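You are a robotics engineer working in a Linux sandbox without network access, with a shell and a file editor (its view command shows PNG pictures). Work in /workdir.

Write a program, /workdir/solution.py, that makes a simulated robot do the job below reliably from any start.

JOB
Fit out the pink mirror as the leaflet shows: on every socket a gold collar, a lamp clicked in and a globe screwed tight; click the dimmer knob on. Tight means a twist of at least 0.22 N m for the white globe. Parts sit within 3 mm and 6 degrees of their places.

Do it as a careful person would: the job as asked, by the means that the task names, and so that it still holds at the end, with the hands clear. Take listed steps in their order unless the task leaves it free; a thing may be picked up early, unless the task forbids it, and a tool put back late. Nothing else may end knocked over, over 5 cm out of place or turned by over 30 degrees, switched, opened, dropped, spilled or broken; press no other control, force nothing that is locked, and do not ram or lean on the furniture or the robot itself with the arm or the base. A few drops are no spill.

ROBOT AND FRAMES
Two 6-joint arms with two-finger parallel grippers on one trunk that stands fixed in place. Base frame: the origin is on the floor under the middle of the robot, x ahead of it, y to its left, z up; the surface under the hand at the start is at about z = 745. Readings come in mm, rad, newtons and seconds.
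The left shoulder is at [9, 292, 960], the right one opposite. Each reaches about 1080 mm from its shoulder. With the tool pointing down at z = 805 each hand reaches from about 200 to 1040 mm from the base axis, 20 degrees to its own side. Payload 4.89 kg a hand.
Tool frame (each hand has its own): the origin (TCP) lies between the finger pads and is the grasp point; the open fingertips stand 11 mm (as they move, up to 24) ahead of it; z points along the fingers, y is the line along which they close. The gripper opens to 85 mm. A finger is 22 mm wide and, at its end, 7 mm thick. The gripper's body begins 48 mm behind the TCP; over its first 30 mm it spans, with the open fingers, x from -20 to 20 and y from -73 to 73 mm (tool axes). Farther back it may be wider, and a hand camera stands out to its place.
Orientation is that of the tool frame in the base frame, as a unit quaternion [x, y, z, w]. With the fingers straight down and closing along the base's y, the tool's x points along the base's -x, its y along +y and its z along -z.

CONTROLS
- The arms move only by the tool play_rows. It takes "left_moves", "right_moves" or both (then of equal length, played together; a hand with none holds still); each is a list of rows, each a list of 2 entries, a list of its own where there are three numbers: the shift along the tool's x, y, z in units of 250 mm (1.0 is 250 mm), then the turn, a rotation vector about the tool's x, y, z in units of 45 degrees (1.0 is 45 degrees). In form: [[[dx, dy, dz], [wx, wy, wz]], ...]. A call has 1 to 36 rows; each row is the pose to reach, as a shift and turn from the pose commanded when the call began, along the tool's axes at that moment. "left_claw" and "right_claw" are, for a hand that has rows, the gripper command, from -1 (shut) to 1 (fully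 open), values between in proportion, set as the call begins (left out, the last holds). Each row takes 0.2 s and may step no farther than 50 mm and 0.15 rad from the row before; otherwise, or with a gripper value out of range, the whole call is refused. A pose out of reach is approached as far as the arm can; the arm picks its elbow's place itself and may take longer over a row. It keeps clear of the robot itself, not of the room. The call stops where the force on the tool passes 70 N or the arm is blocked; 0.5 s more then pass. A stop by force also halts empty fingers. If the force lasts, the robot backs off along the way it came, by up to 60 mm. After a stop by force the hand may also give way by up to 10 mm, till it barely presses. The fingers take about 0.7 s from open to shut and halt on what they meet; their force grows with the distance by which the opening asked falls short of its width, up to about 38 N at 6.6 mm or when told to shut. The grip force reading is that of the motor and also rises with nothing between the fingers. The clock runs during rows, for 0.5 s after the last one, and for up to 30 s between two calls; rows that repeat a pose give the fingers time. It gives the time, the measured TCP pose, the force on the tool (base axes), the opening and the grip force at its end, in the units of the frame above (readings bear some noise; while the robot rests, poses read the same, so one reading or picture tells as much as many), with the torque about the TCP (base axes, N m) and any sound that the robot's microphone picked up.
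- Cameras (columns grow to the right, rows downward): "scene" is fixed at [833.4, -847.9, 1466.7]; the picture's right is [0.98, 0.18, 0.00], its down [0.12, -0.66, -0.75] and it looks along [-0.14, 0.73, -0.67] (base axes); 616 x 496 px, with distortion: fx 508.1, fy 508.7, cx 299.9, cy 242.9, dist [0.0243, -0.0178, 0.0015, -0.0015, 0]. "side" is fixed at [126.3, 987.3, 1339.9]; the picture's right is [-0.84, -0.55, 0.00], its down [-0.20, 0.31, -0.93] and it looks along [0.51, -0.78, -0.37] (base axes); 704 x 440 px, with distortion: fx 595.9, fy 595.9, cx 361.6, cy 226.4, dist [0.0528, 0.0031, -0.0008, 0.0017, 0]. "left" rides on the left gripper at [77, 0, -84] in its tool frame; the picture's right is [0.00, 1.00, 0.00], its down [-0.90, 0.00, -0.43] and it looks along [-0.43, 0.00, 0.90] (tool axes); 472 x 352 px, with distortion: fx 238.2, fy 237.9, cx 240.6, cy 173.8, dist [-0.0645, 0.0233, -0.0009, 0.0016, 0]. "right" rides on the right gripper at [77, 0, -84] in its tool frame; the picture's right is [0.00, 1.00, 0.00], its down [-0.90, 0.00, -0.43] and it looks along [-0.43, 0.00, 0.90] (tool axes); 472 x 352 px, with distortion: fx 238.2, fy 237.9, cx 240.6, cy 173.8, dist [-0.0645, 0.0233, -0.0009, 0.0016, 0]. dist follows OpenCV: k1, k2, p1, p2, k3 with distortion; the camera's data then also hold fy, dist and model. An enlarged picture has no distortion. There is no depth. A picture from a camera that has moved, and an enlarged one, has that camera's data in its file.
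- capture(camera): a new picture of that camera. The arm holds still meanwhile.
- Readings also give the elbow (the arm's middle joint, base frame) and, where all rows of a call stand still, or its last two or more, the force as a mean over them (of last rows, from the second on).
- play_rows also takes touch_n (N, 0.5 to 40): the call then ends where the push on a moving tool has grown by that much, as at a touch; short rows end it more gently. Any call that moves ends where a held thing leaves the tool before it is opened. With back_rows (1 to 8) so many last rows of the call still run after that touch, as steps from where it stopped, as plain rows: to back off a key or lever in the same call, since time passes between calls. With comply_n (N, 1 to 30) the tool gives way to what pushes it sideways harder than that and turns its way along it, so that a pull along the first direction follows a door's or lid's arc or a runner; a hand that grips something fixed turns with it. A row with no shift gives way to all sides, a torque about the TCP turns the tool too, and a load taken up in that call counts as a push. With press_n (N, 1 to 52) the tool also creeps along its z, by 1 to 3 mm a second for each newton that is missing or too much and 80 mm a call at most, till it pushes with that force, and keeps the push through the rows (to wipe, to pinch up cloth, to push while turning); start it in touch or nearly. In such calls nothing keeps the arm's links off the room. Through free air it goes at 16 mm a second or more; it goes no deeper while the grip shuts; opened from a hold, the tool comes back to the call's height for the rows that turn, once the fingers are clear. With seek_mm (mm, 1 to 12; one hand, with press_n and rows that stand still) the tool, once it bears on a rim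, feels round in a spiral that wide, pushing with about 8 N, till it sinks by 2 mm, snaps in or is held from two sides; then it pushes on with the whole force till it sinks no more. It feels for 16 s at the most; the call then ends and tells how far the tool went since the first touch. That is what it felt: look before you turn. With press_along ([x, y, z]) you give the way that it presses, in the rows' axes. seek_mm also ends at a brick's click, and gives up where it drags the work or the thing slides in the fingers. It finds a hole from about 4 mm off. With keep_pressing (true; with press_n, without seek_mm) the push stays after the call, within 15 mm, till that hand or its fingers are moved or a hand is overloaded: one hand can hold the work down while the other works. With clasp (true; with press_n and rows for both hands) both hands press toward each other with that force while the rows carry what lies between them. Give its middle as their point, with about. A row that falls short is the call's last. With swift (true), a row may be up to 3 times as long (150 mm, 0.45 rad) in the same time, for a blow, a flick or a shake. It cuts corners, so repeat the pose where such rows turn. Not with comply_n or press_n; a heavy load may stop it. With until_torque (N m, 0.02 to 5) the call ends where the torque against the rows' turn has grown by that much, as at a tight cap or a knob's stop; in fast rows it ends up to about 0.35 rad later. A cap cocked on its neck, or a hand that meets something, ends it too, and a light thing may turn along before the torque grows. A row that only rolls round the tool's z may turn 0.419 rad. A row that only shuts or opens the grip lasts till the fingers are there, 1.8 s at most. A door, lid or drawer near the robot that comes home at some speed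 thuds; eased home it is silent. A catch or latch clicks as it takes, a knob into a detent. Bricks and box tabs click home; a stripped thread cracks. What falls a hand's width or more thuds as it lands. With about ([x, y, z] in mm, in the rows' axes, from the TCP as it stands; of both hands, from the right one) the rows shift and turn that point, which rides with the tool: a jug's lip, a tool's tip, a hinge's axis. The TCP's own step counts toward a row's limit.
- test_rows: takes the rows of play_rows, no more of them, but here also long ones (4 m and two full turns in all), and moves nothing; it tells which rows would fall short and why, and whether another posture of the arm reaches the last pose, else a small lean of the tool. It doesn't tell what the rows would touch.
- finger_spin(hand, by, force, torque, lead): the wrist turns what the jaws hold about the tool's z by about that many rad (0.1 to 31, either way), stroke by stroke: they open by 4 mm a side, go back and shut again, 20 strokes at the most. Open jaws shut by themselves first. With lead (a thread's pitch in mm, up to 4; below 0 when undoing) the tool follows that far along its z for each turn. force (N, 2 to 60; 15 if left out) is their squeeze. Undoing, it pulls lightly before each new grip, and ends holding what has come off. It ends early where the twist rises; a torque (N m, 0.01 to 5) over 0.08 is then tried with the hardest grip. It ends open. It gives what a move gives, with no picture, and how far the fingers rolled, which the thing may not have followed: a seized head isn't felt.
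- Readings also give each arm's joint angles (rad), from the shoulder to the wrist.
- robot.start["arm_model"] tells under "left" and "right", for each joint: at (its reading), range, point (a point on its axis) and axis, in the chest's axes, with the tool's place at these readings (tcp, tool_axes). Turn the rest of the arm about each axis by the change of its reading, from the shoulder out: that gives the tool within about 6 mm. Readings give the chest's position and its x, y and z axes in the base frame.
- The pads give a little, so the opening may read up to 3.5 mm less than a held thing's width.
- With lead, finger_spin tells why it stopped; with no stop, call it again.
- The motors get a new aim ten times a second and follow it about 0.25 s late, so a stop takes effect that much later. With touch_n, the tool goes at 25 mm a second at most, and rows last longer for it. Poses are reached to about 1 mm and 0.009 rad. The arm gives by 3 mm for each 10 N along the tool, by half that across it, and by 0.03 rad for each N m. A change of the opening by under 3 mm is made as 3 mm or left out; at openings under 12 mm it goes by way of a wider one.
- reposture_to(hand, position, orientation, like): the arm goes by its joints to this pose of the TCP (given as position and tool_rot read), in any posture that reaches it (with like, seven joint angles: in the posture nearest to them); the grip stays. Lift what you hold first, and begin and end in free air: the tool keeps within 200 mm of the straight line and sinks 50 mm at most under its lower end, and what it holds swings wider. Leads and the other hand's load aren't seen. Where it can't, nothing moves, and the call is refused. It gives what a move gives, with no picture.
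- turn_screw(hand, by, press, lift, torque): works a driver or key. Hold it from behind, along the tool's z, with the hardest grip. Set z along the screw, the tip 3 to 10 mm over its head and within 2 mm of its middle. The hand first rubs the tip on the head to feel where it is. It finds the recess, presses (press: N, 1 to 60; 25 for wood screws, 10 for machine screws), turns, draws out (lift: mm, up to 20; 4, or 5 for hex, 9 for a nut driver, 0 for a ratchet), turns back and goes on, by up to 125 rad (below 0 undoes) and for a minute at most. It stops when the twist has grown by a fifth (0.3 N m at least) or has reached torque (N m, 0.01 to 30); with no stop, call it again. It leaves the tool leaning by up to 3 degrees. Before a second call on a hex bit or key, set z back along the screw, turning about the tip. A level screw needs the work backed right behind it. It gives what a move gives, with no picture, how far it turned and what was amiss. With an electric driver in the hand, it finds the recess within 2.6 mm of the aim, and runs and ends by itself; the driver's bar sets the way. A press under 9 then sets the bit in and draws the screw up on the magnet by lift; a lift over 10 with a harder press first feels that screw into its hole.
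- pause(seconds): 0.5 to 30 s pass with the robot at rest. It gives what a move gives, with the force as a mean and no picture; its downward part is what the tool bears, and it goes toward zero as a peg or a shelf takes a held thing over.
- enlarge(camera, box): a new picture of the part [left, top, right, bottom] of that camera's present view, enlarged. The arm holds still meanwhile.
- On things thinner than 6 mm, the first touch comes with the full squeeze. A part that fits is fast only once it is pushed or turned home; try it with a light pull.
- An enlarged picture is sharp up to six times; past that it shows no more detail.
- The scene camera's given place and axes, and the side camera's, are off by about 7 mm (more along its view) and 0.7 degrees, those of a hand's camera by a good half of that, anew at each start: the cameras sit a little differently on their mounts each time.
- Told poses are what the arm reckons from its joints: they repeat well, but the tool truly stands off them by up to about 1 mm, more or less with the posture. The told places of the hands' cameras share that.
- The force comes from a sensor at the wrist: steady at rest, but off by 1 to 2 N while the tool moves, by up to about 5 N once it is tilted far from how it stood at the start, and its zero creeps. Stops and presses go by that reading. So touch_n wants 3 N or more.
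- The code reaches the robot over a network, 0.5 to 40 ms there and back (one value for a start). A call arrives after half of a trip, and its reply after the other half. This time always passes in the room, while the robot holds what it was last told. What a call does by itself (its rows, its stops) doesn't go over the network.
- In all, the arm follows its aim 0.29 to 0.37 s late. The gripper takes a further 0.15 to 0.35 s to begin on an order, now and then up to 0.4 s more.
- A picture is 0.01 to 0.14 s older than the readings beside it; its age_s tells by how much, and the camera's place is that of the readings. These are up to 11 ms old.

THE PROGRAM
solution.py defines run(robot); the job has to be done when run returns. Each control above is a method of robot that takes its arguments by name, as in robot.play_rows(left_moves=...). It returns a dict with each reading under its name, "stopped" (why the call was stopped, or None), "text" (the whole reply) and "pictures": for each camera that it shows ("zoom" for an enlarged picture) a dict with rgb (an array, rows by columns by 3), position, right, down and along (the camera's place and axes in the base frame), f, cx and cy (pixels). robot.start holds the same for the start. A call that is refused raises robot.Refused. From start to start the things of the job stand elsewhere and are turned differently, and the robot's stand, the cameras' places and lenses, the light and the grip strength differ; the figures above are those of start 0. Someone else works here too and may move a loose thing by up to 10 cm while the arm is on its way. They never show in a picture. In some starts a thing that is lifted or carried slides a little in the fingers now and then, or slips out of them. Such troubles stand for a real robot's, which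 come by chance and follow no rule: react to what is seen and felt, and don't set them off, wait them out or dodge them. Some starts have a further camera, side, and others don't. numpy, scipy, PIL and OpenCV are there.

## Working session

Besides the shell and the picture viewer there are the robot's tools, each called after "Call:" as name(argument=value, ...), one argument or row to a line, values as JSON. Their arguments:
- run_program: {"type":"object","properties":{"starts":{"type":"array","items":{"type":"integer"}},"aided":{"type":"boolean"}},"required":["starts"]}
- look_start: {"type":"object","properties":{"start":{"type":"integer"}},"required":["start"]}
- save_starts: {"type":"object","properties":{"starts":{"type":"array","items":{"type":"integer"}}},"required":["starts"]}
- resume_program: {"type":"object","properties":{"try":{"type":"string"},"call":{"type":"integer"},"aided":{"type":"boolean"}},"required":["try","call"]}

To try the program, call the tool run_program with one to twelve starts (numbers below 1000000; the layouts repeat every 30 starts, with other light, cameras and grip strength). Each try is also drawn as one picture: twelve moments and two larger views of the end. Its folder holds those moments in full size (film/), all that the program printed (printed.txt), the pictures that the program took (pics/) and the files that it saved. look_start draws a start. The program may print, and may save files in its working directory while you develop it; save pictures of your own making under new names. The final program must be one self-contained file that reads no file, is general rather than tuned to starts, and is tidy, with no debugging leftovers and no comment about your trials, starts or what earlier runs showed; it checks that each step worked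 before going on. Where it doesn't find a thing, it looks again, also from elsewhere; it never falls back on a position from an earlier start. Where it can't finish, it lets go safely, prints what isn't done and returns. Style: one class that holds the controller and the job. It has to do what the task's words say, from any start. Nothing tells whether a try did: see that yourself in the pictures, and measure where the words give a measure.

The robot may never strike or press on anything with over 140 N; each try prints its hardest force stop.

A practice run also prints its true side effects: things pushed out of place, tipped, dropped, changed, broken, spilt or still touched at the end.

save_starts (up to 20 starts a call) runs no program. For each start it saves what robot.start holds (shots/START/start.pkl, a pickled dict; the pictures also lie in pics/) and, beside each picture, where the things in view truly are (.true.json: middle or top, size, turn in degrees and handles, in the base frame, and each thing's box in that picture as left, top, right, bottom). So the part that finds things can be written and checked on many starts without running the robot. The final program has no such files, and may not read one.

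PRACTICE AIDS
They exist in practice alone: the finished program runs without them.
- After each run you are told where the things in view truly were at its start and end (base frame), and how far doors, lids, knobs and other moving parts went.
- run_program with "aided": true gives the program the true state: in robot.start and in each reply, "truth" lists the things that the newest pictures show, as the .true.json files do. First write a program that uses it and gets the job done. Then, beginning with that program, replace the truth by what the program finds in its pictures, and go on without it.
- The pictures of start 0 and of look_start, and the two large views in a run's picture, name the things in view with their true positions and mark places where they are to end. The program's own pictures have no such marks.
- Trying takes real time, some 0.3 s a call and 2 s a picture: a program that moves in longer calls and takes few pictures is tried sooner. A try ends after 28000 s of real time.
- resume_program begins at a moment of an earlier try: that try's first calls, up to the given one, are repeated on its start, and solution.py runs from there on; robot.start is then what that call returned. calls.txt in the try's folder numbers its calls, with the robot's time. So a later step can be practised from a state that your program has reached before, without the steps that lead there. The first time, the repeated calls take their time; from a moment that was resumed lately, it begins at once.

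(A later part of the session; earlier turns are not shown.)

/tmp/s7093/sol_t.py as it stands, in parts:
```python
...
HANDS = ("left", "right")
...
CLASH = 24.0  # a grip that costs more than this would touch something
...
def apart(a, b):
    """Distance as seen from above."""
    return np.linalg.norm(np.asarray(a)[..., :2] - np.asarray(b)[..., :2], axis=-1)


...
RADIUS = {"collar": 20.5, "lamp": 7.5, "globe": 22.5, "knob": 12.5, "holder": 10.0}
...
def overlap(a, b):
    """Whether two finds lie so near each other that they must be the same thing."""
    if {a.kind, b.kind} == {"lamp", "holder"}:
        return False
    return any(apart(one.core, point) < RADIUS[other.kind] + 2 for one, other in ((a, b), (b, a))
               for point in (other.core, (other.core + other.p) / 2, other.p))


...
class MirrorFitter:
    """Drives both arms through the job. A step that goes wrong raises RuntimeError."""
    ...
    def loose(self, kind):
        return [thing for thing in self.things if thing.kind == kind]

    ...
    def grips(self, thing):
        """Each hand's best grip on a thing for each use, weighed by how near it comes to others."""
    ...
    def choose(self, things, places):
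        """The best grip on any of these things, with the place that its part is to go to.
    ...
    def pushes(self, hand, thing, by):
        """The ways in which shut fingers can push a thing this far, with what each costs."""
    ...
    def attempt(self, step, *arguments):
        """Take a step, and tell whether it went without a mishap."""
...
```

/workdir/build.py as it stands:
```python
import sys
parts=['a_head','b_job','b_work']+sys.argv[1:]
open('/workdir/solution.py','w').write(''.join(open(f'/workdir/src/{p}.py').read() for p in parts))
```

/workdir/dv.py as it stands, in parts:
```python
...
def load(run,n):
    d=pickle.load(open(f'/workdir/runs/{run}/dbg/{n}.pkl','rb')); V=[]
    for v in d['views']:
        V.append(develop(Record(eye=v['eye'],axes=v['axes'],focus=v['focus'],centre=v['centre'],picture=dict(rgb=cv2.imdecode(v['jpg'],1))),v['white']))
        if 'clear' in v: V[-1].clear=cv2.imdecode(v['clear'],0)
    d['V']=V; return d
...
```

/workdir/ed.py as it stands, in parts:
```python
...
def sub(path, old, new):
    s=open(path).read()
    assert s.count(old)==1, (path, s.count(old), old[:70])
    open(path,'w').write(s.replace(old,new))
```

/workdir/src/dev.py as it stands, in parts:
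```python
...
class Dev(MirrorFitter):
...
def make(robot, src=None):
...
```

View /workdir/v/a.png

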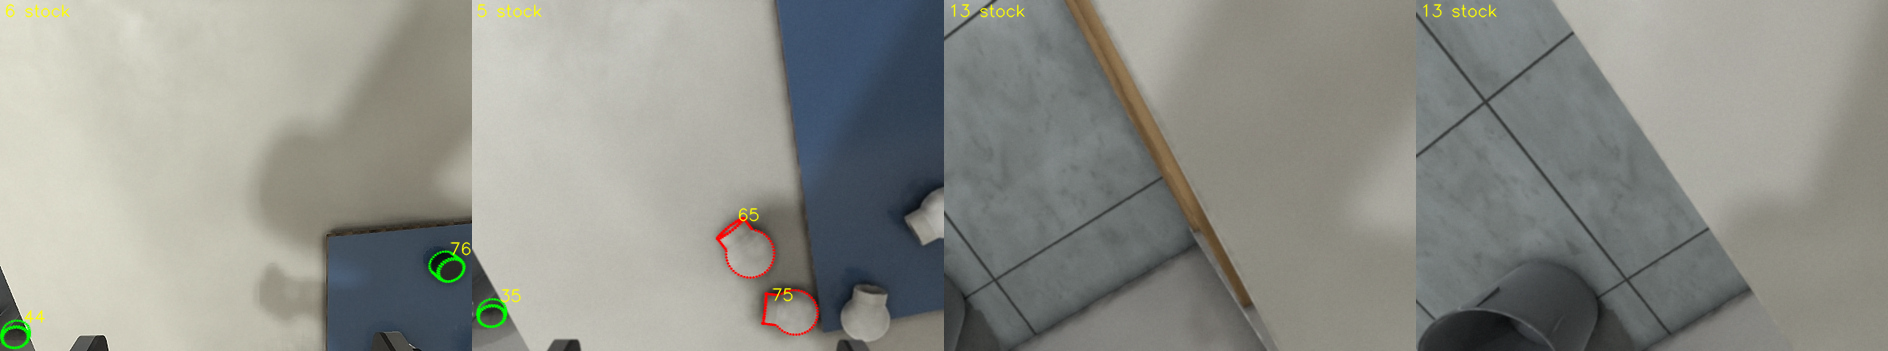

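```bash
cd /workdir && cat > /tmp/e1.py <<'E'
import sys; sys.path.insert(0,'/workdir')
from ed import *
sub(H, """    return any(apart(one.core, point) < RADIUS[other.kind] + 2 for one, other in ((a, b), (b, a))
               for point in (other.core, (other.core + other.p) / 2, other.p))""",
"""    return any(apart(one.core, point) < RADIUS[other.kind] + 2 for one, other in ((a, b), (b, a))
               for point in (other.core, 0.4 * other.core + 0.6 * other.p))""")
E
python3 /tmp/e1.py; cat ed.py; cat > /tmp/t10.py <<'E'
import sys; sys.path.insert(0,'/workdir')
from t_det import *
import glob
for f in sorted(glob.glob('/workdir/runs/025_start*/state.pkl')):
    j=MirrorFitter.__new__(MirrorFitter); vars(j).update(pickle.load(open(f,'rb')))
    j.things=[t for t in j.things if t.kind!='collar']; j.fitted['collar']=set(range(6))
    out=[]
    places=list(range(6))
    while j.loose('lamp') and places:
        g=j.choose(j.loose('lamp'),places)
        s='%s%s%.0f'%(g.hand[0],g.use[0],g.cost)
        if g.cost>CLASH:
            push=min(j.pushes(g.hand,g.thing,25.),key=lambda p:p.cost,default=None)
            s+='@%s ax%s push %s'%(g.thing.core,g.thing.R[:,2],None if push is None else (push.way,round(push.cost,1),push.p))
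        out.append(s)
        j.things=[t for t in j.things if t is not g.thing]
        places.remove(g.place if g.place is not None else places[0])
    print(f.split('/')[-2],' '.join(out))
E
python3 /tmp/t10.py
```

```text
H,J,W,D='src/a_head.py','src/b_job.py','src/b_work.py','src/dev.py'
def sub(path, old, new):
    s=open(path).read()
    assert s.count(old)==1, (path, s.count(old), old[:70])
    open(path,'w').write(s.replace(old,new))
025_start121 lp0 lp10 lp10 rp20 ls2 ls5
025_start122 lp-0 lf-0 ls3 ls9 ls19 ls2
025_start124 rp-0 rp2 rp3 lp4 ls4 ls1
025_start125 lp0 lp1 lp-0 rp8 rs2 ls4
025_start128 lp-0 rp-0 lp0 lp0 lp16 ls5
025_start129 lp-0 rp-0 rp-0 rp-0 lp0 lp0
025_start130 lp-0 rp0 rp0 rp4 rs-0 ls50@[646.4 266.2 760.4] ax[-0.6  0.8 -0.1] push (array([-0.3, -1. ,  0. ]), np.float64(-1.8), array([651.9, 286.5, 778.5]))
025_start131 rp3 lp-0 lp0 ls-0 ls2 ls4
025_start132 lp-0 lp0 lp0 lp0 ls-0 rs-0
025_start133 lf-0 lp0 lp0 lp3 ls3 lp64@[539.2 457.2 751.8] ax[ 0.9  0.4 -0.1] push (array([-0.5,  0.9,  0. ]), np.float64(-5.5), array([548.5, 441.1, 778.9]))
025_start134 rp-0 rp0 lp-0 lp0 lp2 rs4
025_start137 rp-0 lp0 rp1 rs2 ls4 lp60@[501.3 316.1 751. ] ax[ 0.4 -0.9 -0.1] push (array([-1. , -0.3,  0. ]), np.float64(-5.5), array([519.6, 321. , 778.1]))
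```

```bash
cd /workdir && for r in 130 133 137; do tail -1 runs/025_start$r/calls.txt | cut -c1-200; cp runs/025_start$r/state.pkl runs/025_start$r/ck/999.0.pkl; done
cat > src/d_hard.py <<'E'
def run(robot):
    best = None
    for f in glob.glob('/workdir/runs/025_start*/state.pkl'):
        d = pickle.load(open(f, 'rb'))
        e = sum(np.abs(np.array(d['now'][h + '_position']) - robot.start[h + '_position']).sum() for h in HANDS)
        if best is None or e < best[0]: best = (e, f.split('/')[-2])
    j = make(robot, best[1])
    def cost(t): return min([g.cost for g in j.grips(t)], default=0)
    hard = max(j.loose('lamp'), key=cost).core.copy()
    choose = j.choose
    j.choose = lambda things, places: choose([min(things, key=lambda t: apart(t.core, hard) if not j.moved else apart(t.core, j.moved[0]))], places)
    j.moved = []
    sd = j.set_down
    def set_down(h): sd(h); j.moved[:] = [j.things[-1].core]
    j.set_down = set_down
    j.save = lambda: None
    for _ in range(6):
        if not j.attempt(j.fit_one, 'lamp'): j.attempt(j.free_hands)
        if j.fitted['lamp']: break
    print('fitted', j.fitted, j.mishaps)
E
python3 build.py dev d_hard
```

```text
78 95.7 s enlarge
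93 126.2 s enlarge
121 210.0 s enlarge
```

Call:
resume_program(
  try="025_start130",
  call=78,
  aided=true,
)

```text
start 130: the program crashed; ended at 96 s after 0 calls; force stops 0; side effects: none; picture: runs/026_start130/film.png
truly, at the start (base frame, mm): pink vanity mirror middle [705.0, -90.0, 779.0], turned -90.0 degrees; gold collar middle [872.0, 259.0, 758.0], turned -4.0 degrees; gold collar middle [877.0, 190.0, 758.0], turned 164.0 degrees; gold collar middle [830.0, 111.0, 758.0], turned -90.0 degrees; gold collar middle [797.0, 256.0, 758.0], turned 97.0 degrees; gold collar middle [756.0, 183.0, 758.0], turned -90.0 degrees; gold collar middle [756.0, 111.0, 758.0], turned -90.0 degrees; yellow lamp capsule middle [651.0, 351.0, 753.0], turned -69.0 degrees; white globe middle [810.0, -290.0, 781.0], turned -90.0 degrees; yellow lamp capsule middle [710.0, 165.0, 761.0], turned 111.0 degrees; white globe middle [790.0, -509.0, 766.0], turned 22.0 degrees; yellow lamp capsule middle [688.0, 219.0, 761.0], turned -18.0 degrees; white globe middle [755.0, -423.0, 775.0], turned 170.0 degrees; yellow lamp capsule middle [575.0, 91.0, 761.0], turned -147.0 degrees; white globe middle [740.0, -289.0, 775.0], turned -45.0 degrees; yellow lamp capsule middle [651.0, 260.0, 761.0], turned -157.0 degrees
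truly, at the end (base frame, mm): pink vanity mirror middle [705.0, -90.0, 779.0], turned -90.0 degrees; gold collar middle [872.0, 259.0, 758.0], turned -4.0 degrees; gold collar middle [877.0, 190.0, 758.0], turned 164.0 degrees; gold collar middle [830.0, 111.0, 758.0], turned -90.0 degrees; gold collar middle [797.0, 256.0, 758.0], turned 97.0 degrees; gold collar middle [756.0, 183.0, 758.0], turned -90.0 degrees; gold collar middle [756.0, 111.0, 758.0], turned -90.0 degrees; yellow lamp capsule middle [651.0, 351.0, 753.0], turned -69.0 degrees; white globe middle [810.0, -290.0, 781.0], turned -90.0 degrees; yellow lamp capsule middle [710.0, 165.0, 761.0], turned 111.0 degrees; white globe middle [790.0, -509.0, 766.0], turned 22.0 degrees; yellow lamp capsule middle [688.0, 219.0, 761.0], turned -18.0 degrees; white globe middle [755.0, -423.0, 775.0], turned 170.0 degrees; yellow lamp capsule middle [575.0, 91.0, 761.0], turned -147.0 degrees; white globe middle [740.0, -289.0, 775.0], turned -45.0 degrees; yellow lamp capsule middle [651.0, 260.0, 761.0], turned -157.0 degrees
Traceback (most recent call last):
  File "solution.py", line 1777, in run
    j = make(robot, best[1])
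  File "solution.py", line 1765, in make
    if 'arm_model' in robot.start: j = Dev(spy)
                                       ~~~^^^^^
  File "solution.py", line 569, in __init__
    self.arms = {hand: self.read_arm(hand) for hand in HANDS}
                       ~~~~~~~~~~~~~^^^^^^
  File "solution.py", line 583, in read_arm
    told, picture = self.now["arm_model"][hand], self.now["pictures"][hand]
                                                 ~~~~~~~~~~~~~~~~~~~~^^^^^^
KeyError: 'left'
```

```bash
cd /workdir && python3 - <<'E'
from ed import *
sub(D, "if 'arm_model' in robot.start: j = Dev(spy)", "if src is None: j = Dev(spy)")
E
python3 build.py dev d_hard
```

```text
(no output)
```

Call:
resume_program(
  try="025_start130",
  call=78,
  aided=true,
)

```text
start 130: the program ran to its end; ended at 197 s after 67 calls; force stops 0; side effects: none; picture: runs/027_start130/film.png
truly, at the start (base frame, mm): pink vanity mirror middle [705.0, -90.0, 779.0], turned -90.0 degrees; gold collar middle [872.0, 259.0, 758.0], turned -4.0 degrees; gold collar middle [877.0, 190.0, 758.0], turned 164.0 degrees; gold collar middle [830.0, 111.0, 758.0], turned -90.0 degrees; gold collar middle [797.0, 256.0, 758.0], turned 97.0 degrees; gold collar middle [756.0, 183.0, 758.0], turned -90.0 degrees; gold collar middle [756.0, 111.0, 758.0], turned -90.0 degrees; yellow lamp capsule middle [651.0, 351.0, 753.0], turned -69.0 degrees; white globe middle [810.0, -290.0, 781.0], turned -90.0 degrees; yellow lamp capsule middle [710.0, 165.0, 761.0], turned 111.0 degrees; white globe middle [790.0, -509.0, 766.0], turned 22.0 degrees; yellow lamp capsule middle [688.0, 219.0, 761.0], turned -18.0 degrees; white globe middle [755.0, -423.0, 775.0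], turned 170.0 degrees; yellow lamp capsule middle [575.0, 91.0, 761.0], turned -147.0 degrees; white globe middle [740.0, -289.0, 775.0], turned -45.0 degrees; yellow lamp capsule middle [651.0, 260.0, 761.0], turned -157.0 degrees
truly, at the end (base frame, mm): pink vanity mirror middle [705.0, -90.0, 779.0], turned -90.0 degrees; gold collar middle [872.0, 259.0, 758.0], turned -4.0 degrees; gold collar middle [877.0, 190.0, 758.0], turned 164.0 degrees; gold collar middle [830.0, 111.0, 758.0], turned -90.0 degrees; gold collar middle [797.0, 256.0, 758.0], turned 97.0 degrees; gold collar middle [756.0, 183.0, 758.0], turned -90.0 degrees; gold collar middle [756.0, 111.0, 758.0], turned -90.0 degrees; yellow lamp capsule middle [651.0, 351.0, 753.0], turned -69.0 degrees; white globe middle [810.0, -290.0, 781.0], turned -90.0 degrees; yellow lamp capsule middle [710.0, 165.0, 761.0], turned 111.0 degrees; white globe middle [790.0, -509.0, 766.0], turned 22.0 degrees; yellow lamp capsule middle [688.0, 220.0, 761.0], turned -18.0 degrees; white globe middle [755.0, -423.0, 775.0], turned 170.0 degrees; yellow lamp capsule middle [575.0, 91.0, 761.0], turned -147.0 degrees; white globe middle [740.0, -289.0, 775.0], turned -45.0 degrees; yellow lamp capsule middle [783.0, -205.0, 814.0], turned 91.0 degrees
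resume /workdir/runs/025_start130/ck/999.0.pkl 95.7
fitted {'collar': set(), 'lamp': {1}, 'globe': set(), 'knob': set()} 0
```

```bash
cd /workdir; grep -v "^  #.*\(travel\|park\|look_down\)" runs/027_start130/log.txt | cut -c1-230 | head -70
```

```text
@t96 r1 fit_one lamp vacant [0, 1, 2, 3, 4, 5] known 6 ck 95.7
  STOCK1 h[675 182 763] 0 q0.62; h[613 182 763] 0 q0.61; h[675 254 763] 0 q0.58; l[659 354 751] 93 q0.57; h[613 254 763] 0 q0.57; l[692 225 760] 93 q0.57; l[649 186 760] 93 q0.57; l[646 266 760] 93 q0.56; l[701 162 760] 93 q0.54
@t101 r5 nudge left lamp [646.5 266.1 760.4]
  #8 t105.8 r2.0 feel<nudge l n8 touch_n=5 p[651.5, 286.6, 781.0] F[-0.1, 0.9, 0.4] T0.01 w0.0/29 q-0.27 row 8 (left) force on the tool changed by as much as w 
  #9 t106.6 r0.4 nudge<nudge l n1  p[652.0, 285.7, 781.9] F[-0.4, 1.0, 0.2] T0.0 w0.0/30 q-0.26  
  #10 t108.8 r2.5 nudge<nudge l n8 touch_n=15 p[644.1, 259.4, 784.8] F[-3.7, 5.5, 9.1] T-0.05 w0.0/30 q-0.22  
  #11 t109.6 r1.1 nudge<nudge l n1  p[645.1, 260.0, 827.2] F[-0.1, 0.2, -0.1] T0.01 w0.0/31 q-0.22  
@t110 r12 nudged True [ -6.5 -24.1   0. ]
@t110 r12 fit_one lamp vacant [0, 1, 2, 3, 4, 5] known 6 ck 109.6
  STOCK2 h[613 254 763] 0 q0.70; h[613 182 763] 0 q0.64; h[675 254 763] 0 q0.64; l[692 226 760] 93 q0.61; h[675 182 763] 0 q0.60; l[641 245 760] 93 q0.59; l[649 186 760] 93 q0.59; l[701 162 760] 93 q0.53
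@t114 r16 pick lamp [641.  244.8 760.4] tilt 93 left shift cost 3.9 lean 0 open 28 place None
  FIT3 pick lamp q0.65 d[ 0.1  0.  -0. ] tilt0.2
  #20 t119.8 r1.2 feel<pick l n10 touch_n=5 p[639.3, 246.1, 779.8] F[-0.4, 0.3, 0.2] T0.01 w27.6/0 q-0.42  
  #21 t121.0 r0.7 set_grip<close_on l n1 claw=-1.0 p[639.3, 246.1, 779.8] F[-0.2, 0.2, 0.4] T0.0 w13.6/37 q-0.42  
  #22 t121.7 r0.8 pick<pick l n1  p[639.5, 245.9, 825.0] F[-0.2, 0.3, -0.4] T0.0 w13.6/37 q-0.42  
@t122 r21 held left [-19.9  -3.1  18.4] axis [56.3  9.9  3.1] blade -173
  #24 t126.6 r2.2 feel<set_down l n11 touch_n=5 p[512.6, 248.2, 770.5] F[0.4, -0.3, 0.8] T0.0 w13.2/37 q-0.27 row 11 (left) force on the tool changed by as much as  
  #25 t127.3 r0.6 set_down<set_down l n1  p[512.5, 248.2, 770.5] F[0.2, -0.2, 0.3] T0.0 w13.2/37 q-0.27  
  #26 t128.7 r0.7 set_grip<let_go l n1 claw=-0.25 p[512.5, 248.3, 770.5] F[0.1, -0.2, 0.2] T0.0 w32.0/0 q-0.27  
  #27 t129.7 r0.4 let_go<set_down l n2  p[514.5, 247.1, 815.6] F[-0.3, 0.6, -0.2] T0.03 w32.0/0 q-0.26  
@t130 r26 fit_one lamp vacant [0, 1, 2, 3, 4, 5] known 6 ck 129.7
  STOCK4 l[515 248 751] 93 q0.60
@t136 r32 pick lamp [514.8 247.6 751.4] tilt 93 left pass cost 0.4 lean 0 open 28 place 1
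  FIT5 pick lamp q0.66 d[0.1 0.1 0. ] tilt0.2
  #37 t146.1 r1.3 feel<pick l n10 touch_n=5 p[532.4, 240.8, 770.2] F[-0.5, 0.6, 0.8] T0.02 w28.0/0 q2.85  
  #38 t147.5 r0.8 set_grip<close_on l n1 claw=-1.0 p[532.5, 240.8, 770.3] F[0.1, 0.5, 0.9] T0.03 w14.8/37 q2.85  
  #39 t148.3 r0.6 pick<pick l n1  p[532.6, 240.8, 815.9] F[-0.4, 0.4, -0.4] T-0.01 w14.8/37 q2.85  
@t148 r39 held left [-0.9 -0.  18. ] axis [-57.2   0.2   3.2] blade -3
  #42 t161.3 r3.4 hand_over r n18 claw=-0.29 p[532.6, -68.2, 954.0] F[-1.0, -2.2, 2.3] T-0.04 w30.0/0 q0.12  
  FIT6 gauge lamp q0.66 d[-0.2 -2.1  0.1] tilt2.1
  #45 t164.8 r2.3 settle<hand_over r n4 touch_n=8 p[530.9, -28.0, 919.3] F[-0.9, -3.0, 2.0] T-0.01 w30.0/0 q0.27  
  #46 t165.7 r0.9 settle<hand_over r n2  p[529.5, -27.7, 916.1] F[-0.9, -2.5, 1.8] T-0.03 w30.0/0 q0.28  
  #47 t167.1 r1.0 set_grip<close_on r n1 claw=-1.0 p[529.5, -27.4, 916.6] F[-0.7, -0.8, 3.9] T0.01 w13.2/36 q0.28  
  #48 t168.3 r0.9 set_grip<hand_over l n1 claw=-0.18 p[530.4, 13.7, 901.7] F[-0.5, -0.1, 0.0] T0.02 w35.2/0 q-1.30  
  #49 t170.1 r1.2 hand_over l n3 claw=1.0 p[530.0, 35.8, 921.7] F[-0.7, 0.1, -0.1] T0.07 w85.2/0 q-1.36  
  FIT7 gauge lamp q0.48 d[-0.1 -0.6 -1.5] tilt1.1
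  FIT8 find_blade BLADED_LAMP q0.64 d[-0.1 -0.2 -0. ] tilt1.3
  #52 t173.4 r2.3 gauge_for_fitting<gauge_for_fitting r n12  p[527.8, -27.8, 913.7] F[-0.6, -2.2, 2.0] T0.0 w13.2/37 q-1.11  
  FIT9 gauge lamp q0.51 d[-1.1 -1.1 -1. ] tilt0.6
  FIT10 find_blade BLADED_LAMP q0.62 d[ 0.   0.2 -0.1] tilt0.9
@t173 r61 held right [ 1.8 -0.9 37.1] axis [  1.3  -0.7 -57.3] blade -169
@t173 r61 install right 1 ck 173.4
  FIT11 hover SOCKET q0.71 d[0.1 0.4 0. ] tilt0.0
  FIT12 has_slid lamp q0.35 d[-0.5  0.1  0. ] tilt0.1
@t180 r66 held right [ 1.7 -0.4 37. ] axis [  1.2  -0.7 -57.3] blade -169
  #59 t181.8 r1.2 settle<line_up r n5  p[782.0, -204.2, 850.9] F[-0.2, -0.7, 0.1] T0.02 w13.2/37 q-1.64  
  #60 t182.8 r0.8 settle<line_up r n2  p[782.2, -202.6, 852.1] F[0.1, -1.1, 0.4] T0.01 w13.2/37 q-1.65  
@t183 r68 middle [ 783.8 -205.4  803.4] off [0.  0.2 0. ]
  short 11.7
  #61 t184.1 r1.6 feel<lower r n8 touch_n=5 p[782.2, -202.5, 850.5] F[0.0, -0.3, 0.4] T0.02 w13.2/37 q-1.65 row 4 (right) force on the tool changed by as much as  
  short 10.1
  #62 t187.1 r4.0 press<click_in r n12 press_n=25 p[782.7, -204.4, 845.2] F[-4.1, -5.9, 23.6] T0.04 w13.2/37 q-1.65  
  #63 t187.9 r1.1 press<click_in r n1  p[782.7, -204.4, 845.3] F[-0.4, -4.5, 12.1] T0.02 w13.2/36 q-1.65  
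  #64 t194.0 r8.9 press<click_in r n12 press_n=32 seek_mm=3 p[782.8, -204.3, 836.9] F[-2.7, 2.4, 3.9] T0.01 w13.2/37 q-1.64 row 12 (right hand): it sank and bears again, or is held from tw ['the right tool went since the first tou
  #65 t194.8 r1.7 press<click_in r n1  p[782.8, -204.3, 836.9] F[-1.0, 1.4, 0.8] T0.05 w13.2/37 q-1.64  
  #66 t196.1 r2.1 set_grip<let_go r n1 claw=-0.25 p[783.2, -205.2, 837.2] F[0.2, -0.5, -0.2] T0.01 w32.0/0 q-1.64  
  #67 t197.1 r0.6 let_go<click_in r n2  p[781.8, -202.5, 882.3] F[-0.1, -0.2, -0.3] T-0.01 w32.0/0 q-1.64  
@t197 r88 DONE
```

Call:
resume_program(
  try="025_start133",
  call=93,
  aided=true,
)

```text
start 133: the program ran to its end; ended at 224 s after 60 calls; force stops 0; side effects: none; picture: runs/028_start133/film.png
truly, at the start (base frame, mm): pink vanity mirror middle [605.0, 60.0, 779.0], turned -90.0 degrees; gold collar middle [716.0, 448.0, 756.0], turned 67.0 degrees; gold collar middle [751.0, 358.0, 758.0], turned -175.0 degrees; gold collar middle [756.0, 166.0, 758.0], turned 166.0 degrees; gold collar middle [586.0, 371.0, 758.0], turned -179.0 degrees; gold collar middle [656.0, 333.0, 758.0], turned -90.0 degrees; gold collar middle [654.0, 276.0, 758.0], turned -99.0 degrees; yellow lamp capsule middle [795.0, 310.0, 758.0], turned -21.0 degrees; white globe middle [720.0, -130.0, 775.0], turned -138.0 degrees; yellow lamp capsule middle [613.0, 425.0, 761.0], turned 77.0 degrees; white globe middle [783.0, -232.0, 775.0], turned 180.0 degrees; yellow lamp capsule middle [575.0, 232.0, 761.0], turned -99.0 degrees; white globe middle [804.0, -325.0, 767.0], turned 79.0 degrees; yellow lamp capsule middle [494.0, 339.0, 761.0], turned -29.0 degrees; white globe middle [627.0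, -123.0, 775.0], turned 89.0 degrees; yellow lamp capsule middle [440.0, 449.0, 752.0], turned -3.0 degrees
truly, at the end (base frame, mm): pink vanity mirror middle [605.0, 60.0, 779.0], turned -90.0 degrees; gold collar middle [716.0, 448.0, 756.0], turned 67.0 degrees; gold collar middle [751.0, 358.0, 758.0], turned -174.0 degrees; gold collar middle [756.0, 166.0, 758.0], turned 166.0 degrees; gold collar middle [586.0, 371.0, 758.0], turned -179.0 degrees; gold collar middle [656.0, 333.0, 758.0], turned -90.0 degrees; gold collar middle [654.0, 276.0, 758.0], turned -99.0 degrees; yellow lamp capsule middle [795.0, 310.0, 758.0], turned -23.0 degrees; white globe middle [720.0, -130.0, 775.0], turned -138.0 degrees; yellow lamp capsule middle [613.0, 425.0, 761.0], turned 77.0 degrees; white globe middle [783.0, -232.0, 775.0], turned 180.0 degrees; yellow lamp capsule middle [575.0, 232.0, 761.0], turned -99.0 degrees; white globe middle [804.0, -325.0, 767.0], turned 79.0 degrees; yellow lamp capsule middle [494.0, 339.0, 761.0], turned -29.0 degrees; white globe middle [627.0, -123.0, 775.0], turned 89.0 degrees; yellow lamp capsule middle [440.0, 449.0, 752.0], turned -3.0 degrees
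resume /workdir/runs/025_start133/ck/999.0.pkl 126.2
fitted {'collar': set(), 'lamp': {1}, 'globe': set(), 'knob': set()} 0
```

Call:
resume_program(
  try="025_start137",
  call=121,
  aided=true,
)

```text
start 137: the program ran to its end; ended at 284 s after 46 calls; force stops 0; side effects: none; picture: runs/029_start137/film.png
truly, at the start (base frame, mm): pink vanity mirror middle [655.0, 10.0, 779.0], turned -90.0 degrees; gold collar middle [834.0, 375.0, 758.0], turned 47.0 degrees; gold collar middle [780.0, 283.0, 758.0], turned -90.0 degrees; gold collar middle [797.0, 216.0, 758.0], turned 60.0 degrees; gold collar middle [757.0, 362.0, 758.0], turned -115.0 degrees; gold collar middle [710.0, 272.0, 758.0], turned -90.0 degrees; gold collar middle [706.0, 211.0, 758.0], turned -90.0 degrees; yellow lamp capsule middle [711.0, 404.0, 752.0], turned 90.0 degrees; white globe middle [760.0, -190.0, 781.0], turned -90.0 degrees; yellow lamp capsule middle [663.0, 246.0, 761.0], turned -71.0 degrees; white globe middle [791.0, -416.0, 766.0], turned -64.0 degrees; yellow lamp capsule middle [647.0, 329.0, 761.0], turned 178.0 degrees; white globe middle [750.0, -442.0, 766.0], turned 173.0 degrees; yellow lamp capsule middle [498.0, 324.0, 752.0], turned -159.0 degrees; white globe middle [692.0, -175.0, 775.0], turned 20.0 degrees; yellow lamp capsule middle [478.0, 263.0, 752.0], turned 108.0 degrees
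truly, at the end (base frame, mm): pink vanity mirror middle [655.0, 10.0, 779.0], turned -90.0 degrees; gold collar middle [834.0, 375.0, 758.0], turned 47.0 degrees; gold collar middle [780.0, 283.0, 758.0], turned -90.0 degrees; gold collar middle [797.0, 216.0, 758.0], turned 60.0 degrees; gold collar middle [757.0, 362.0, 758.0], turned -115.0 degrees; gold collar middle [710.0, 272.0, 758.0], turned -90.0 degrees; gold collar middle [706.0, 211.0, 758.0], turned -90.0 degrees; yellow lamp capsule middle [711.0, 404.0, 752.0], turned 90.0 degrees; white globe middle [760.0, -190.0, 781.0], turned -90.0 degrees; yellow lamp capsule middle [663.0, 246.0, 761.0], turned -71.0 degrees; white globe middle [791.0, -416.0, 766.0], turned -64.0 degrees; yellow lamp capsule middle [647.0, 329.0, 761.0], turned 178.0 degrees; white globe middle [750.0, -442.0, 766.0], turned 173.0 degrees; yellow lamp capsule middle [733.0, 125.0, 814.0], turned -90.0 degrees; white globe middle [692.0, -175.0, 775.0], turned 20.0 degrees; yellow lamp capsule middle [478.0, 263.0, 752.0], turned 108.0 degrees
resume /workdir/runs/025_start137/ck/999.0.pkl 210.0
fitted {'collar': set(), 'lamp': {0}, 'globe': set(), 'knob': set()} 0
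```

```bash
cd /workdir && python3 build.py dev d_full && cat sm.sh lg.sh
```

```text
#!/bin/bash
# sm.sh RUN : short summary of a dev run
L=runs/$1/log.txt
grep -E '^@.*( cal |TROUBLE|SLID|nudge|GIVING)' $L | sed 's/  */ /g' | cut -c1-170
echo "picks:"; grep -E '^@.* pick ' $L | awk '{t=$1; k=$4; for(i=1;i<=NF;i++){if($i=="tilt"){printf "%s %s t%s %s %s c%s l%s | ",t,k,$(i+1),substr($(i+2),1,1),$(i+3),$(i+5),$(i+7)}}}'; echo
echo "presses:"; grep -E 'press<' $L | grep press_n | sed -E 's/.*t([0-9]+)\.[0-9] r[0-9.]* press<([a-z_]*).*(press_n=[0-9]*)( seek_mm=[0-9]*)?.* q[-0-9.]* (.*)/\1 \2 \3\4 \5/' | cut -c1-150
echo "low fits:"; grep -E 'FIT' $L | awk '{q=substr($4,2)+0; if(q<0.4) printf "%s %s %s %s; ",$1,$2,$3,$4}'; echo
echo "final torques:"; grep -B1 'set_grip<let_go' $L | grep 'roll<tighten' | sed -E 's/.* T([-0-9.]*) .*/\1/' | tr '\n' ' '; echo
#!/bin/bash
# lg.sh RUN from_t to_t [extra grep -v]
awk -v a=$2 -v b=$3 '{ if (match($0,/t[0-9]+\.?[0-9]* r/)) { t=substr($0,RSTART+1,RLENGTH-3)+0 } if (t>=a && t<=b) print }' runs/$1/log.txt | grep -v "${4:-ZZZZ}" | sed 's/ r[0-9.]* / /; s/force on the tool changed.*as/touch/; s/torque grew by.*com/TORQUE/; s/, / /g; s/  */ /g' | cut -c1-${W:-200}
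```

Call:
run_program(
  starts=[62],
)

```text
start 62: the program ran to its end; ended at 1482 s after 890 calls; force stops 0; side effects: none; picture: runs/030_start62/film.png
truly, at the start (base frame, mm): pink vanity mirror middle [762.0, -61.0, 779.0], turned -11.0 degrees; gold collar middle [886.0, 277.0, 758.0], turned -173.0 degrees; gold collar middle [927.0, 174.0, 758.0], turned -139.0 degrees; gold collar middle [880.0, 111.0, 758.0], turned -90.0 degrees; gold collar middle [806.0, 255.0, 758.0], turned -90.0 degrees; gold collar middle [813.0, 175.0, 758.0], turned -73.0 degrees; gold collar middle [806.0, 111.0, 758.0], turned -90.0 degrees; yellow lamp capsule middle [725.0, 255.0, 774.0], turned -90.0 degrees; white globe middle [832.0, -274.0, 775.0], turned 79.0 degrees; yellow lamp capsule middle [966.0, 260.0, 753.0], turned 118.0 degrees; white globe middle [798.0, -443.0, 775.0], turned 1.0 degrees; yellow lamp capsule middle [736.0, 314.0, 752.0], turned -38.0 degrees; white globe middle [768.0, -381.0, 775.0], turned 128.0 degrees; yellow lamp capsule middle [596.0, 142.0, 752.0], turned 77.0 degrees; white globe middle [775.0, -290.0, 781.0], turned -90.0 degrees; yellow lamp capsule middle [712.0, 324.0, 753.0], turned 161.0 degrees
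truly, at the end (base frame, mm): pink vanity mirror middle [728.0, -77.0, 779.0], turned -10.0 degrees; gold collar middle [842.0, -97.0, 788.0], turned 146.0 degrees; gold collar middle [600.0, -133.0, 788.0], turned -169.0 degrees; gold collar middle [828.0, -174.0, 788.0], turned -136.0 degrees; gold collar middle [614.0, -56.0, 788.0], turned -115.0 degrees; gold collar middle [629.0, 21.0, 788.0], turned -92.0 degrees; gold collar middle [856.0, -21.0, 788.0], turned -94.0 degrees; yellow lamp capsule middle [629.0, 21.0, 814.0], turned 168.0 degrees; white globe middle [827.0, -174.0, 820.0], turned 89.0 degrees; yellow lamp capsule middle [827.0, -174.0, 814.0], turned 169.0 degrees; white globe middle [629.0, 21.0, 820.0], turned 178.0 degrees; yellow lamp capsule middle [601.0, -133.0, 814.0], turned 170.0 degrees; white globe middle [615.0, -56.0, 820.0], turned 172.0 degrees; yellow lamp capsule middle [855.0, -20.0, 814.0], turned 169.0 degrees; white globe middle [855.0, -20.0, 820.0], turned 13.0 degrees; yellow lamp capsule middle [615.0, -56.0, 814.0], turned 169.0 degrees
Mishap: the left hand did not get the lamp
Mishap: the left hand fell short of its goal
Mishap: the left hand fell short of its goal
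The mirror is fitted out.
sim 1482.3 real 1563 mishaps 3
```

```bash
cd /workdir && ./sm.sh 030_start62
```

```text
@t29 r25 cal left [-3.5 -0.2 4. ] [-0.1 -0.1 0. ] 753.6 [762.1 -60.6 753.6] 79.51000059231482
@t55 r47 cal right [ 0.6 -1. -9.9] [-0.5 -0. 0. ] 753.9000000000001 [762.2 -62.6 753.9] 78.82588123064772
@t649 r638 TROUBLE RuntimeError the left hand did not get the lamp
@t661 r648 nudge left lamp [717.5 311.7 751.9]
@t661 r648 nudged False [0. 0. 0.]
@t924 r928 TROUBLE RuntimeError the left hand fell short of its goal
@t1358 r1399 TROUBLE RuntimeError the left hand fell short of its goal
@t1364 r1403 nudge left globe [ 835.3 -273.5 775.9]
@t1364 r1403 nudged False [0. 0. 0.]
@t1468 r1541 SLID
picks:
@t119 collar t0 r fit c-0.3 l0 | @t148 collar t0 l fit c-0.3 l0 | @t172 collar t0 l fit c-0.3 l0 | @t194 collar t0 l fit c-0.3 l0 | @t218 collar t0 l fit c-0.3 l0 | @t247 collar t0 r fit c-0.3 l0 | @t279 collar t0 l fit c-0.3 l0 | @t308 collar t0 r fit c-0.3 l0 | @t358 lamp t93 l pass c-0.2 l0 | @t416 lamp t0 l fit c-0.3 l0 | @t465 lamp t93 r shift c2.5 l0 | @t497 lamp t93 l pass c0.1 l0 | @t559 lamp t93 l shift c9.4 l12 | @t585 lamp t93 l pass c-0.2 l0 | @t640 lamp t93 l shift c19.3 l24 | @t661 lamp t93 l shift c44.6 l0 | @t684 lamp t93 l pass c0.1 l0 | @t745 lamp t93 l shift c0.6 l0 | @t770 lamp t93 l pass c-0.2 l0 | @t828 globe t0 r fit c-0.3 l0 | @t936 globe t77 r pass c1.1 l12 | @t1035 globe t78 r pass c0.8 l12 | @t1133 globe t67 r shift c1.7 l12 | @t1163 globe t79 l pass c1.1 l12 | @t1260 globe t80 r pass c1.9 l12 | @t1364 globe t78 l pass c4.2 l36 | @t1458 knob t0 r fit c-0.3 l0 | 
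presses:
400 click_in press_n=25  ['heard: snap']
447 click_in press_n=25  ['heard: snap']
541 click_in press_n=25  ['heard: snap']
623 click_in press_n=25  ['heard: snap']
729 click_in press_n=25  ['heard: snap']
815 click_in press_n=25  
819 click_in press_n=32 seek_mm=3 row 12 (right hand): it sank and bears again, or is held from tw ['the right tool went since the first touch: [-0.8,
1474 click_in press_n=25  ['heard: snap']
low fits:

final torques:
0.37 0.43 0.46 0.43 0.37 0.36 
```

View /workdir/runs/030_start62/film.png

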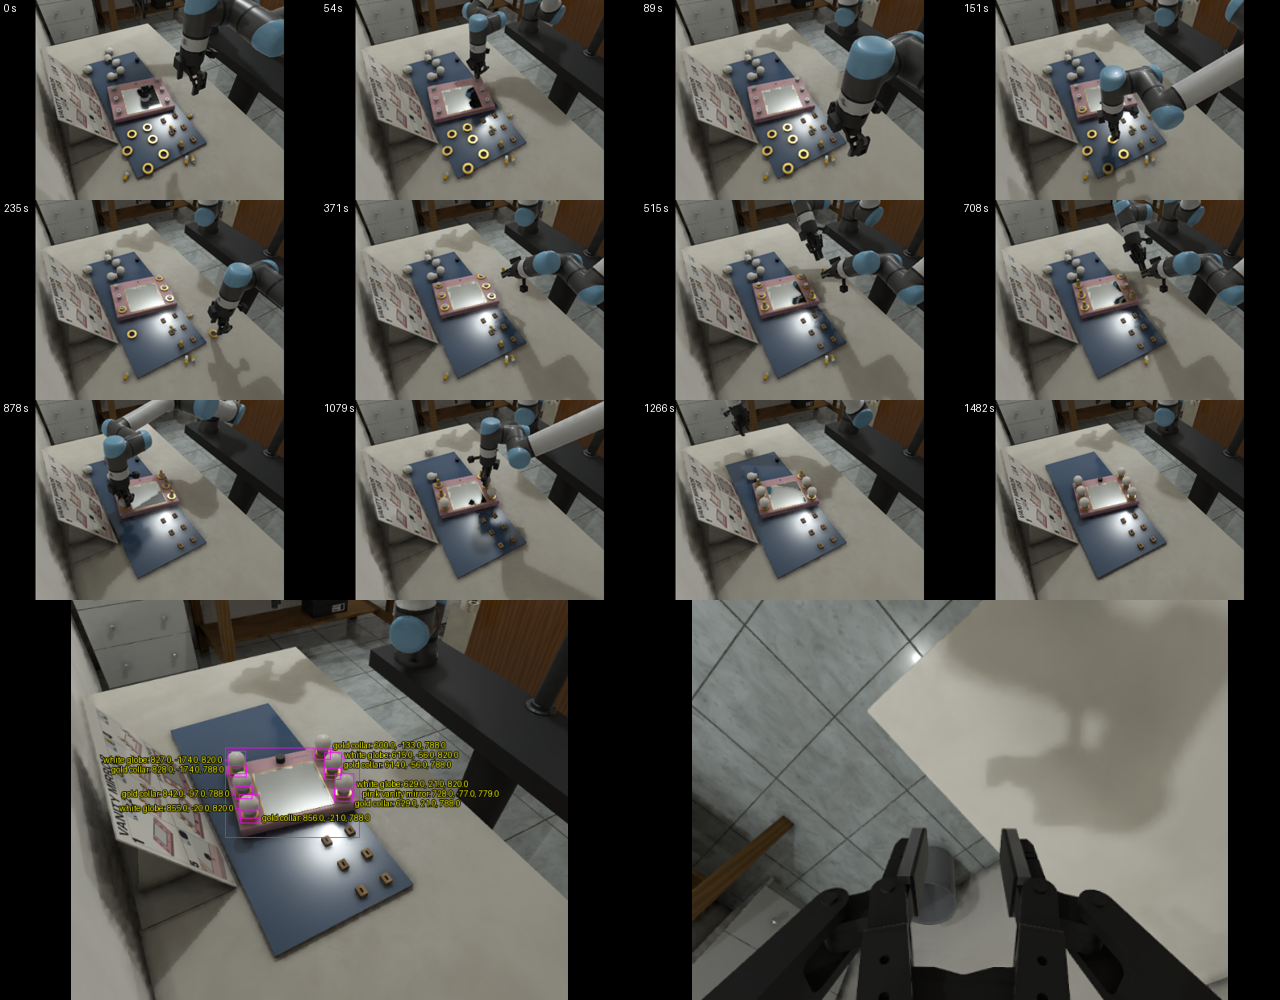

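```bash
cd /workdir && W=210 ./lg.sh 030_start62 630 684; echo ......; W=210 ./lg.sh 030_start62 912 936; echo .....; W=210 ./lg.sh 030_start62 1348 1372
```

```text
 #388 t632.0 park<travel r n17 p[448.3 -738.8 959.4] F[0.6 0.0 -0.7] T-0.01 w32.0/0 q-0.27 
 #389 t635.7 travel<look_down l n15 claw=1.0 p[725.6 264.9 907.7] F[-0.7 -0.3 0.2] T-0.04 w85.1/0 q-0.13 
 #391 t637.7 travel<look_down l n6 claw=1.0 p[740.6 353.8 908.0] F[-0.5 -1.0 0.2] T-0.02 w85.1/0 q-0.27 
 #393 t639.6 travel<look_down l n6 claw=1.0 p[664.2 321.4 908.1] F[-0.7 -0.4 0.2] T-0.02 w85.1/0 q-0.22 
 STOCK78 h[663 255 764] 0 q0.57; h[725 255 764] 0 q0.57; l[740 321 752] 93 q0.50; l[709 316 752] 93 q0.47
@t640 pick lamp [709.1 315.8 751.9] tilt 93 left shift cost 19.3 lean 24 open 21 place None
 #395 t644.6 travel<pick l n17 claw=-0.51 p[716.3 344.4 821.4] F[0.0 -1.2 -0.4] T-0.01 w21.1/0 q-1.98 
 FIT79 pick lamp q0.61 d[0.3 1.1 0. ] tilt0.6
 #397 t647.4 feel<pick l n10 touch_n=5 p[717.6 346.9 772.7] F[-0.2 -1.1 0.5] T-0.01 w21.1/0 q-1.98 
 #398 t649.0 set_grip<close_on l n1 claw=-1.0 p[718.1 349.3 777.5] F[-0.2 -0.2 1.3] T-0.01 w0.0/34 q-1.98 row 1 (left) held thing left the tool; the commanded p 
@t649 TROUBLE RuntimeError the left hand did not get the lamp
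 #399 t650.6 set_grip<let_go l n1 claw=-0.25 p[718.1 349.4 777.5] F[-0.2 -1.3 -0.4] T-0.02 w32.0/0 q-1.98 
 #400 t651.7 let_go<free_hands l n2 p[720.5 367.5 818.4] F[0.2 -1.2 -0.9] T-0.05 w32.0/0 q-2.01 
@t652 fit_one lamp vacant [2 4] known 2 ck 651.7
 #401 t656.7 travel<look_down l n20 claw=1.0 p[748.7 281.5 905.8] F[-0.9 -0.3 0.5] T-0.02 w85.1/0 q0.35 
 #403 t658.7 travel<look_down l n6 claw=1.0 p[718.8 366.8 906.3] F[-0.4 -0.8 0.3] T-0.05 w85.1/0 q0.22 
 #405 t660.6 travel<look_down l n6 claw=1.0 p[667.9 300.9 906.7] F[-0.3 -0.1 0.0] T-0.01 w85.1/0 q0.32 
 STOCK80 h[725 255 764] 0 q0.57; h[663 255 764] 0 q0.55; l[740 320 752] 93 q0.51; l[717 312 752] 93 q0.48
@t661 nudge left lamp [717.5 311.7 751.9]
@t661 nudged False [0. 0. 0.]
@t661 pick lamp [717.5 311.7 751.9] tilt 93 left shift cost 44.6 lean 0 open 41 place None
 #407 t664.0 travel<pick l n9 claw=-0.04 p[713.6 320.6 818.4] F[-0.6 -0.5 0.7] T-0.03 w41.3/0 q-0.24 
 FIT81 pick lamp q0.53 d[-0.2 0.4 0. ] tilt0.5
 #409 t666.8 feel<pick l n10 touch_n=5 p[712.8 321.7 770.6] F[-0.4 -0.2 0.7] T-0.04 w41.3/0 q-0.24 
 #410 t668.1 set_grip<close_on l n1 claw=-1.0 p[712.9 321.6 770.9] F[-0.9 -0.7 1.4] T-0.01 w35.2/45 q-0.24 
 #411 t669.1 pick<pick l n1 p[712.6 321.8 815.6] F[-0.5 -0.6 -0.4] T-0.03 w35.2/45 q-0.24 
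@t669 held left [-6.3 8.8 18.1] axis [ 0.2 -57.2 3. ] blade 90
 #412 t671.4 travel<set_down l n8 p[559.9 280.7 815.5] F[-0.5 -0.3 0.2] T0.0 w35.2/45 q-0.30 
 #413 t674.3 feel<set_down l n11 touch_n=5 p[560.1 280.5 771.0] F[-0.3 -0.2 0.8] T-0.02 w35.2/45 q-0.30 row 11 (left) touch 
 #414 t675.2 set_down l n1 p[560.1 280.5 771.0] F[-0.2 -0.1 0.5] T-0.02 w35.2/45 q-0.30 
 #415 t676.5 set_grip<let_go l n1 claw=0.13 p[560.1 280.5 771.0] F[-0.6 -0.1 0.2] T0.0 w48.8/0 q-0.30 
 #416 t677.6 let_go<set_down l n2 p[560.6 283.0 816.4] F[-0.7 -0.4 -0.5] T-0.03 w48.8/0 q-0.30 
@t678 fit_one lamp vacant [2 4] known 2 ck 677.6
 #417 t680.4 travel<look_down l n9 claw=1.0 p[597.7 232.3 907.4] F[-0.8 0.1 0.5] T-0.04 w85.1/0 q0.30 
 #419 t682.3 travel<look_down l n6 claw=1.0 p[579.9 320.4 906.9] F[-0.8 -1.0 0.0] T-0.02 w85.1/0 q0.14 
@t684 pick lamp [562.4 268.6 751.9] tilt 93 left pass cost 0.1 lean 0 open 28 place 2
......
 #558 t912.9 set_grip<let_go r n1 claw=0.32 p[856.8 -18.7 836.8] F[0.8 0.8 -0.3] T0.0 w55.7/0 q-0.50 
 #559 t914.0 let_go<screw_tight r n2 p[856.9 -18.9 881.5] F[0.6 0.7 -0.5] T-0.01 w55.7/0 q-0.50 
 FIT107 is_on globe q0.92 d[ 0.6 -0.5 -0. ] tilt0.0
@t914 DONE
@t914 fit_one globe vacant [0 2 3 4 5] known 5 ck 914.0
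 #561 t919.1 park<travel r n19 p[451.2 -740.7 964.7] F[0.2 0.7 -0.3] T0.0 w55.7/0 q-0.27 
 #562 t924.0 travel<look_down l n26 claw=1.0 p[776.6 -128.2 922.9] F[-0.9 0.5 0.1] T-0.04 w85.1/0 q0.44 ['left hand out of reach approached as far as the arm can: row 20 (row 20: joint 3 at its end (1 is at the
@t924 TROUBLE RuntimeError the left hand fell short of its goal
 #563 t924.9 set_grip<let_go l n1 claw=1.0 p[776.8 -127.7 923.1] F[-0.8 0.4 0.2] T-0.04 w85.1/0 q0.44 
 #564 t926.2 let_go<free_hands l n3 p[760.4 -114.6 968.0] F[-0.9 -0.3 0.2] T-0.05 w85.1/0 q0.44 
@t926 fit_one globe vacant [0 2 3 4 5] known 5 ck 926.2
 #565 t931.1 park<travel l n19 p[448.8 740.5 962.4] F[-0.8 -0.2 0.2] T-0.05 w85.1/0 q-0.27 
 #566 t934.0 travel<look_down r n11 claw=1.0 p[798.1 -499.9 916.4] F[0.1 0.3 -0.6] T0.0 w85.1/0 q0.25 
 #568 t935.6 travel<look_down r n4 claw=1.0 p[844.2 -423.2 916.6] F[0.4 0.6 -0.2] T0.01 w85.1/0 q0.36 
 STOCK108 g[ 798 -448 776] 77 q0.66; g[ 758 -528 767] 78 q0.66
@t936 pick globe [ 798.1 -448.3 776.3] tilt 77 right pass cost 1.1 lean 12 open 57 place 0
.....
 #806 t1349.1 roll<screw_tight l n15 until_torque=0.2 p[601.0 -132.6 836.7] F[-0.7 0.6 1.0] T-0.22 w44.5/22 q0.96 row 12 (left) TORQUE 
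 #807 t1350.4 roll<tighten l n3 p[601.1 -132.6 836.7] F[-0.9 -0.4 0.6] T0.37 w44.5/21 q0.94 
 #808 t1351.9 set_grip<let_go l n1 claw=0.35 p[601.1 -132.6 836.8] F[-1.2 -0.3 0.6] T0.01 w57.9/0 q0.93 
 #809 t1353.0 let_go<screw_tight l n2 p[601.4 -132.8 882.0] F[-0.8 -0.3 0.7] T-0.03 w57.9/0 q0.93 
 FIT137 is_on globe q0.87 d[-0.5 0.2 -0. ] tilt0.0
@t1353 DONE
@t1353 fit_one globe vacant [5] known 1 ck 1353.0
 #811 t1356.8 travel<look_down l n14 claw=1.0 p[675.0 -188.4 916.0] F[-1.2 0.3 0.8] T-0.03 w85.1/0 q-0.61 
 #813 t1358.2 travel<look_down l n7 claw=1.0 p[712.7 -204.9 915.7] F[-1.1 0.2 0.5] T-0.01 w85.1/0 q-0.62 ['left hand out of reach approached as far as the arm can: row 1 (row 1: joint 3 at its end (1 is at the 
@t1358 TROUBLE RuntimeError the left hand fell short of its goal
 #814 t1359.1 set_grip<let_go l n1 claw=1.0 p[712.7 -204.9 915.3] F[-0.8 0.2 0.4] T-0.01 w85.1/0 q-0.62 
 #815 t1360.4 let_go<free_hands l n3 p[698.4 -190.9 960.6] F[-1.3 -0.2 0.1] T-0.04 w85.1/0 q-0.62 
@t1360 fit_one globe vacant [5] known 1 ck 1360.4
 #816 t1362.6 travel<look_down l n6 claw=1.0 p[697.7 -201.1 916.5] F[-0.5 0.1 0.9] T-0.02 w85.1/0 q-0.11 
 #818 t1364.2 travel<look_down l n4 claw=1.0 p[747.5 -144.8 915.9] F[-1.4 -0.5 0.7] T-0.02 w85.1/0 q-0.19 
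 STOCK138 g[ 835 -274 776] 78 q0.56
@t1364 nudge left globe [ 835.3 -273.5 775.9]
@t1364 nudged False [0. 0. 0.]
@t1364 pick globe [ 835.3 -273.5 775.9] tilt 78 left pass cost 4.2 lean 36 open 57 place 5
 #820 t1367.5 travel<pick l n10 claw=0.34 p[830.9 -271.9 830.9] F[0.2 -0.3 0.6] T-0.01 w57.3/0 q0.24 
 FIT139 pick globe q0.44 d[-1. -0.2 -0. ] tilt1.0
 #822 t1370.2 feel<pick l n10 touch_n=5 p[830.0 -272.5 782.7] F[0.3 -0.4 0.6] T0.01 w57.3/0 q0.24 
```

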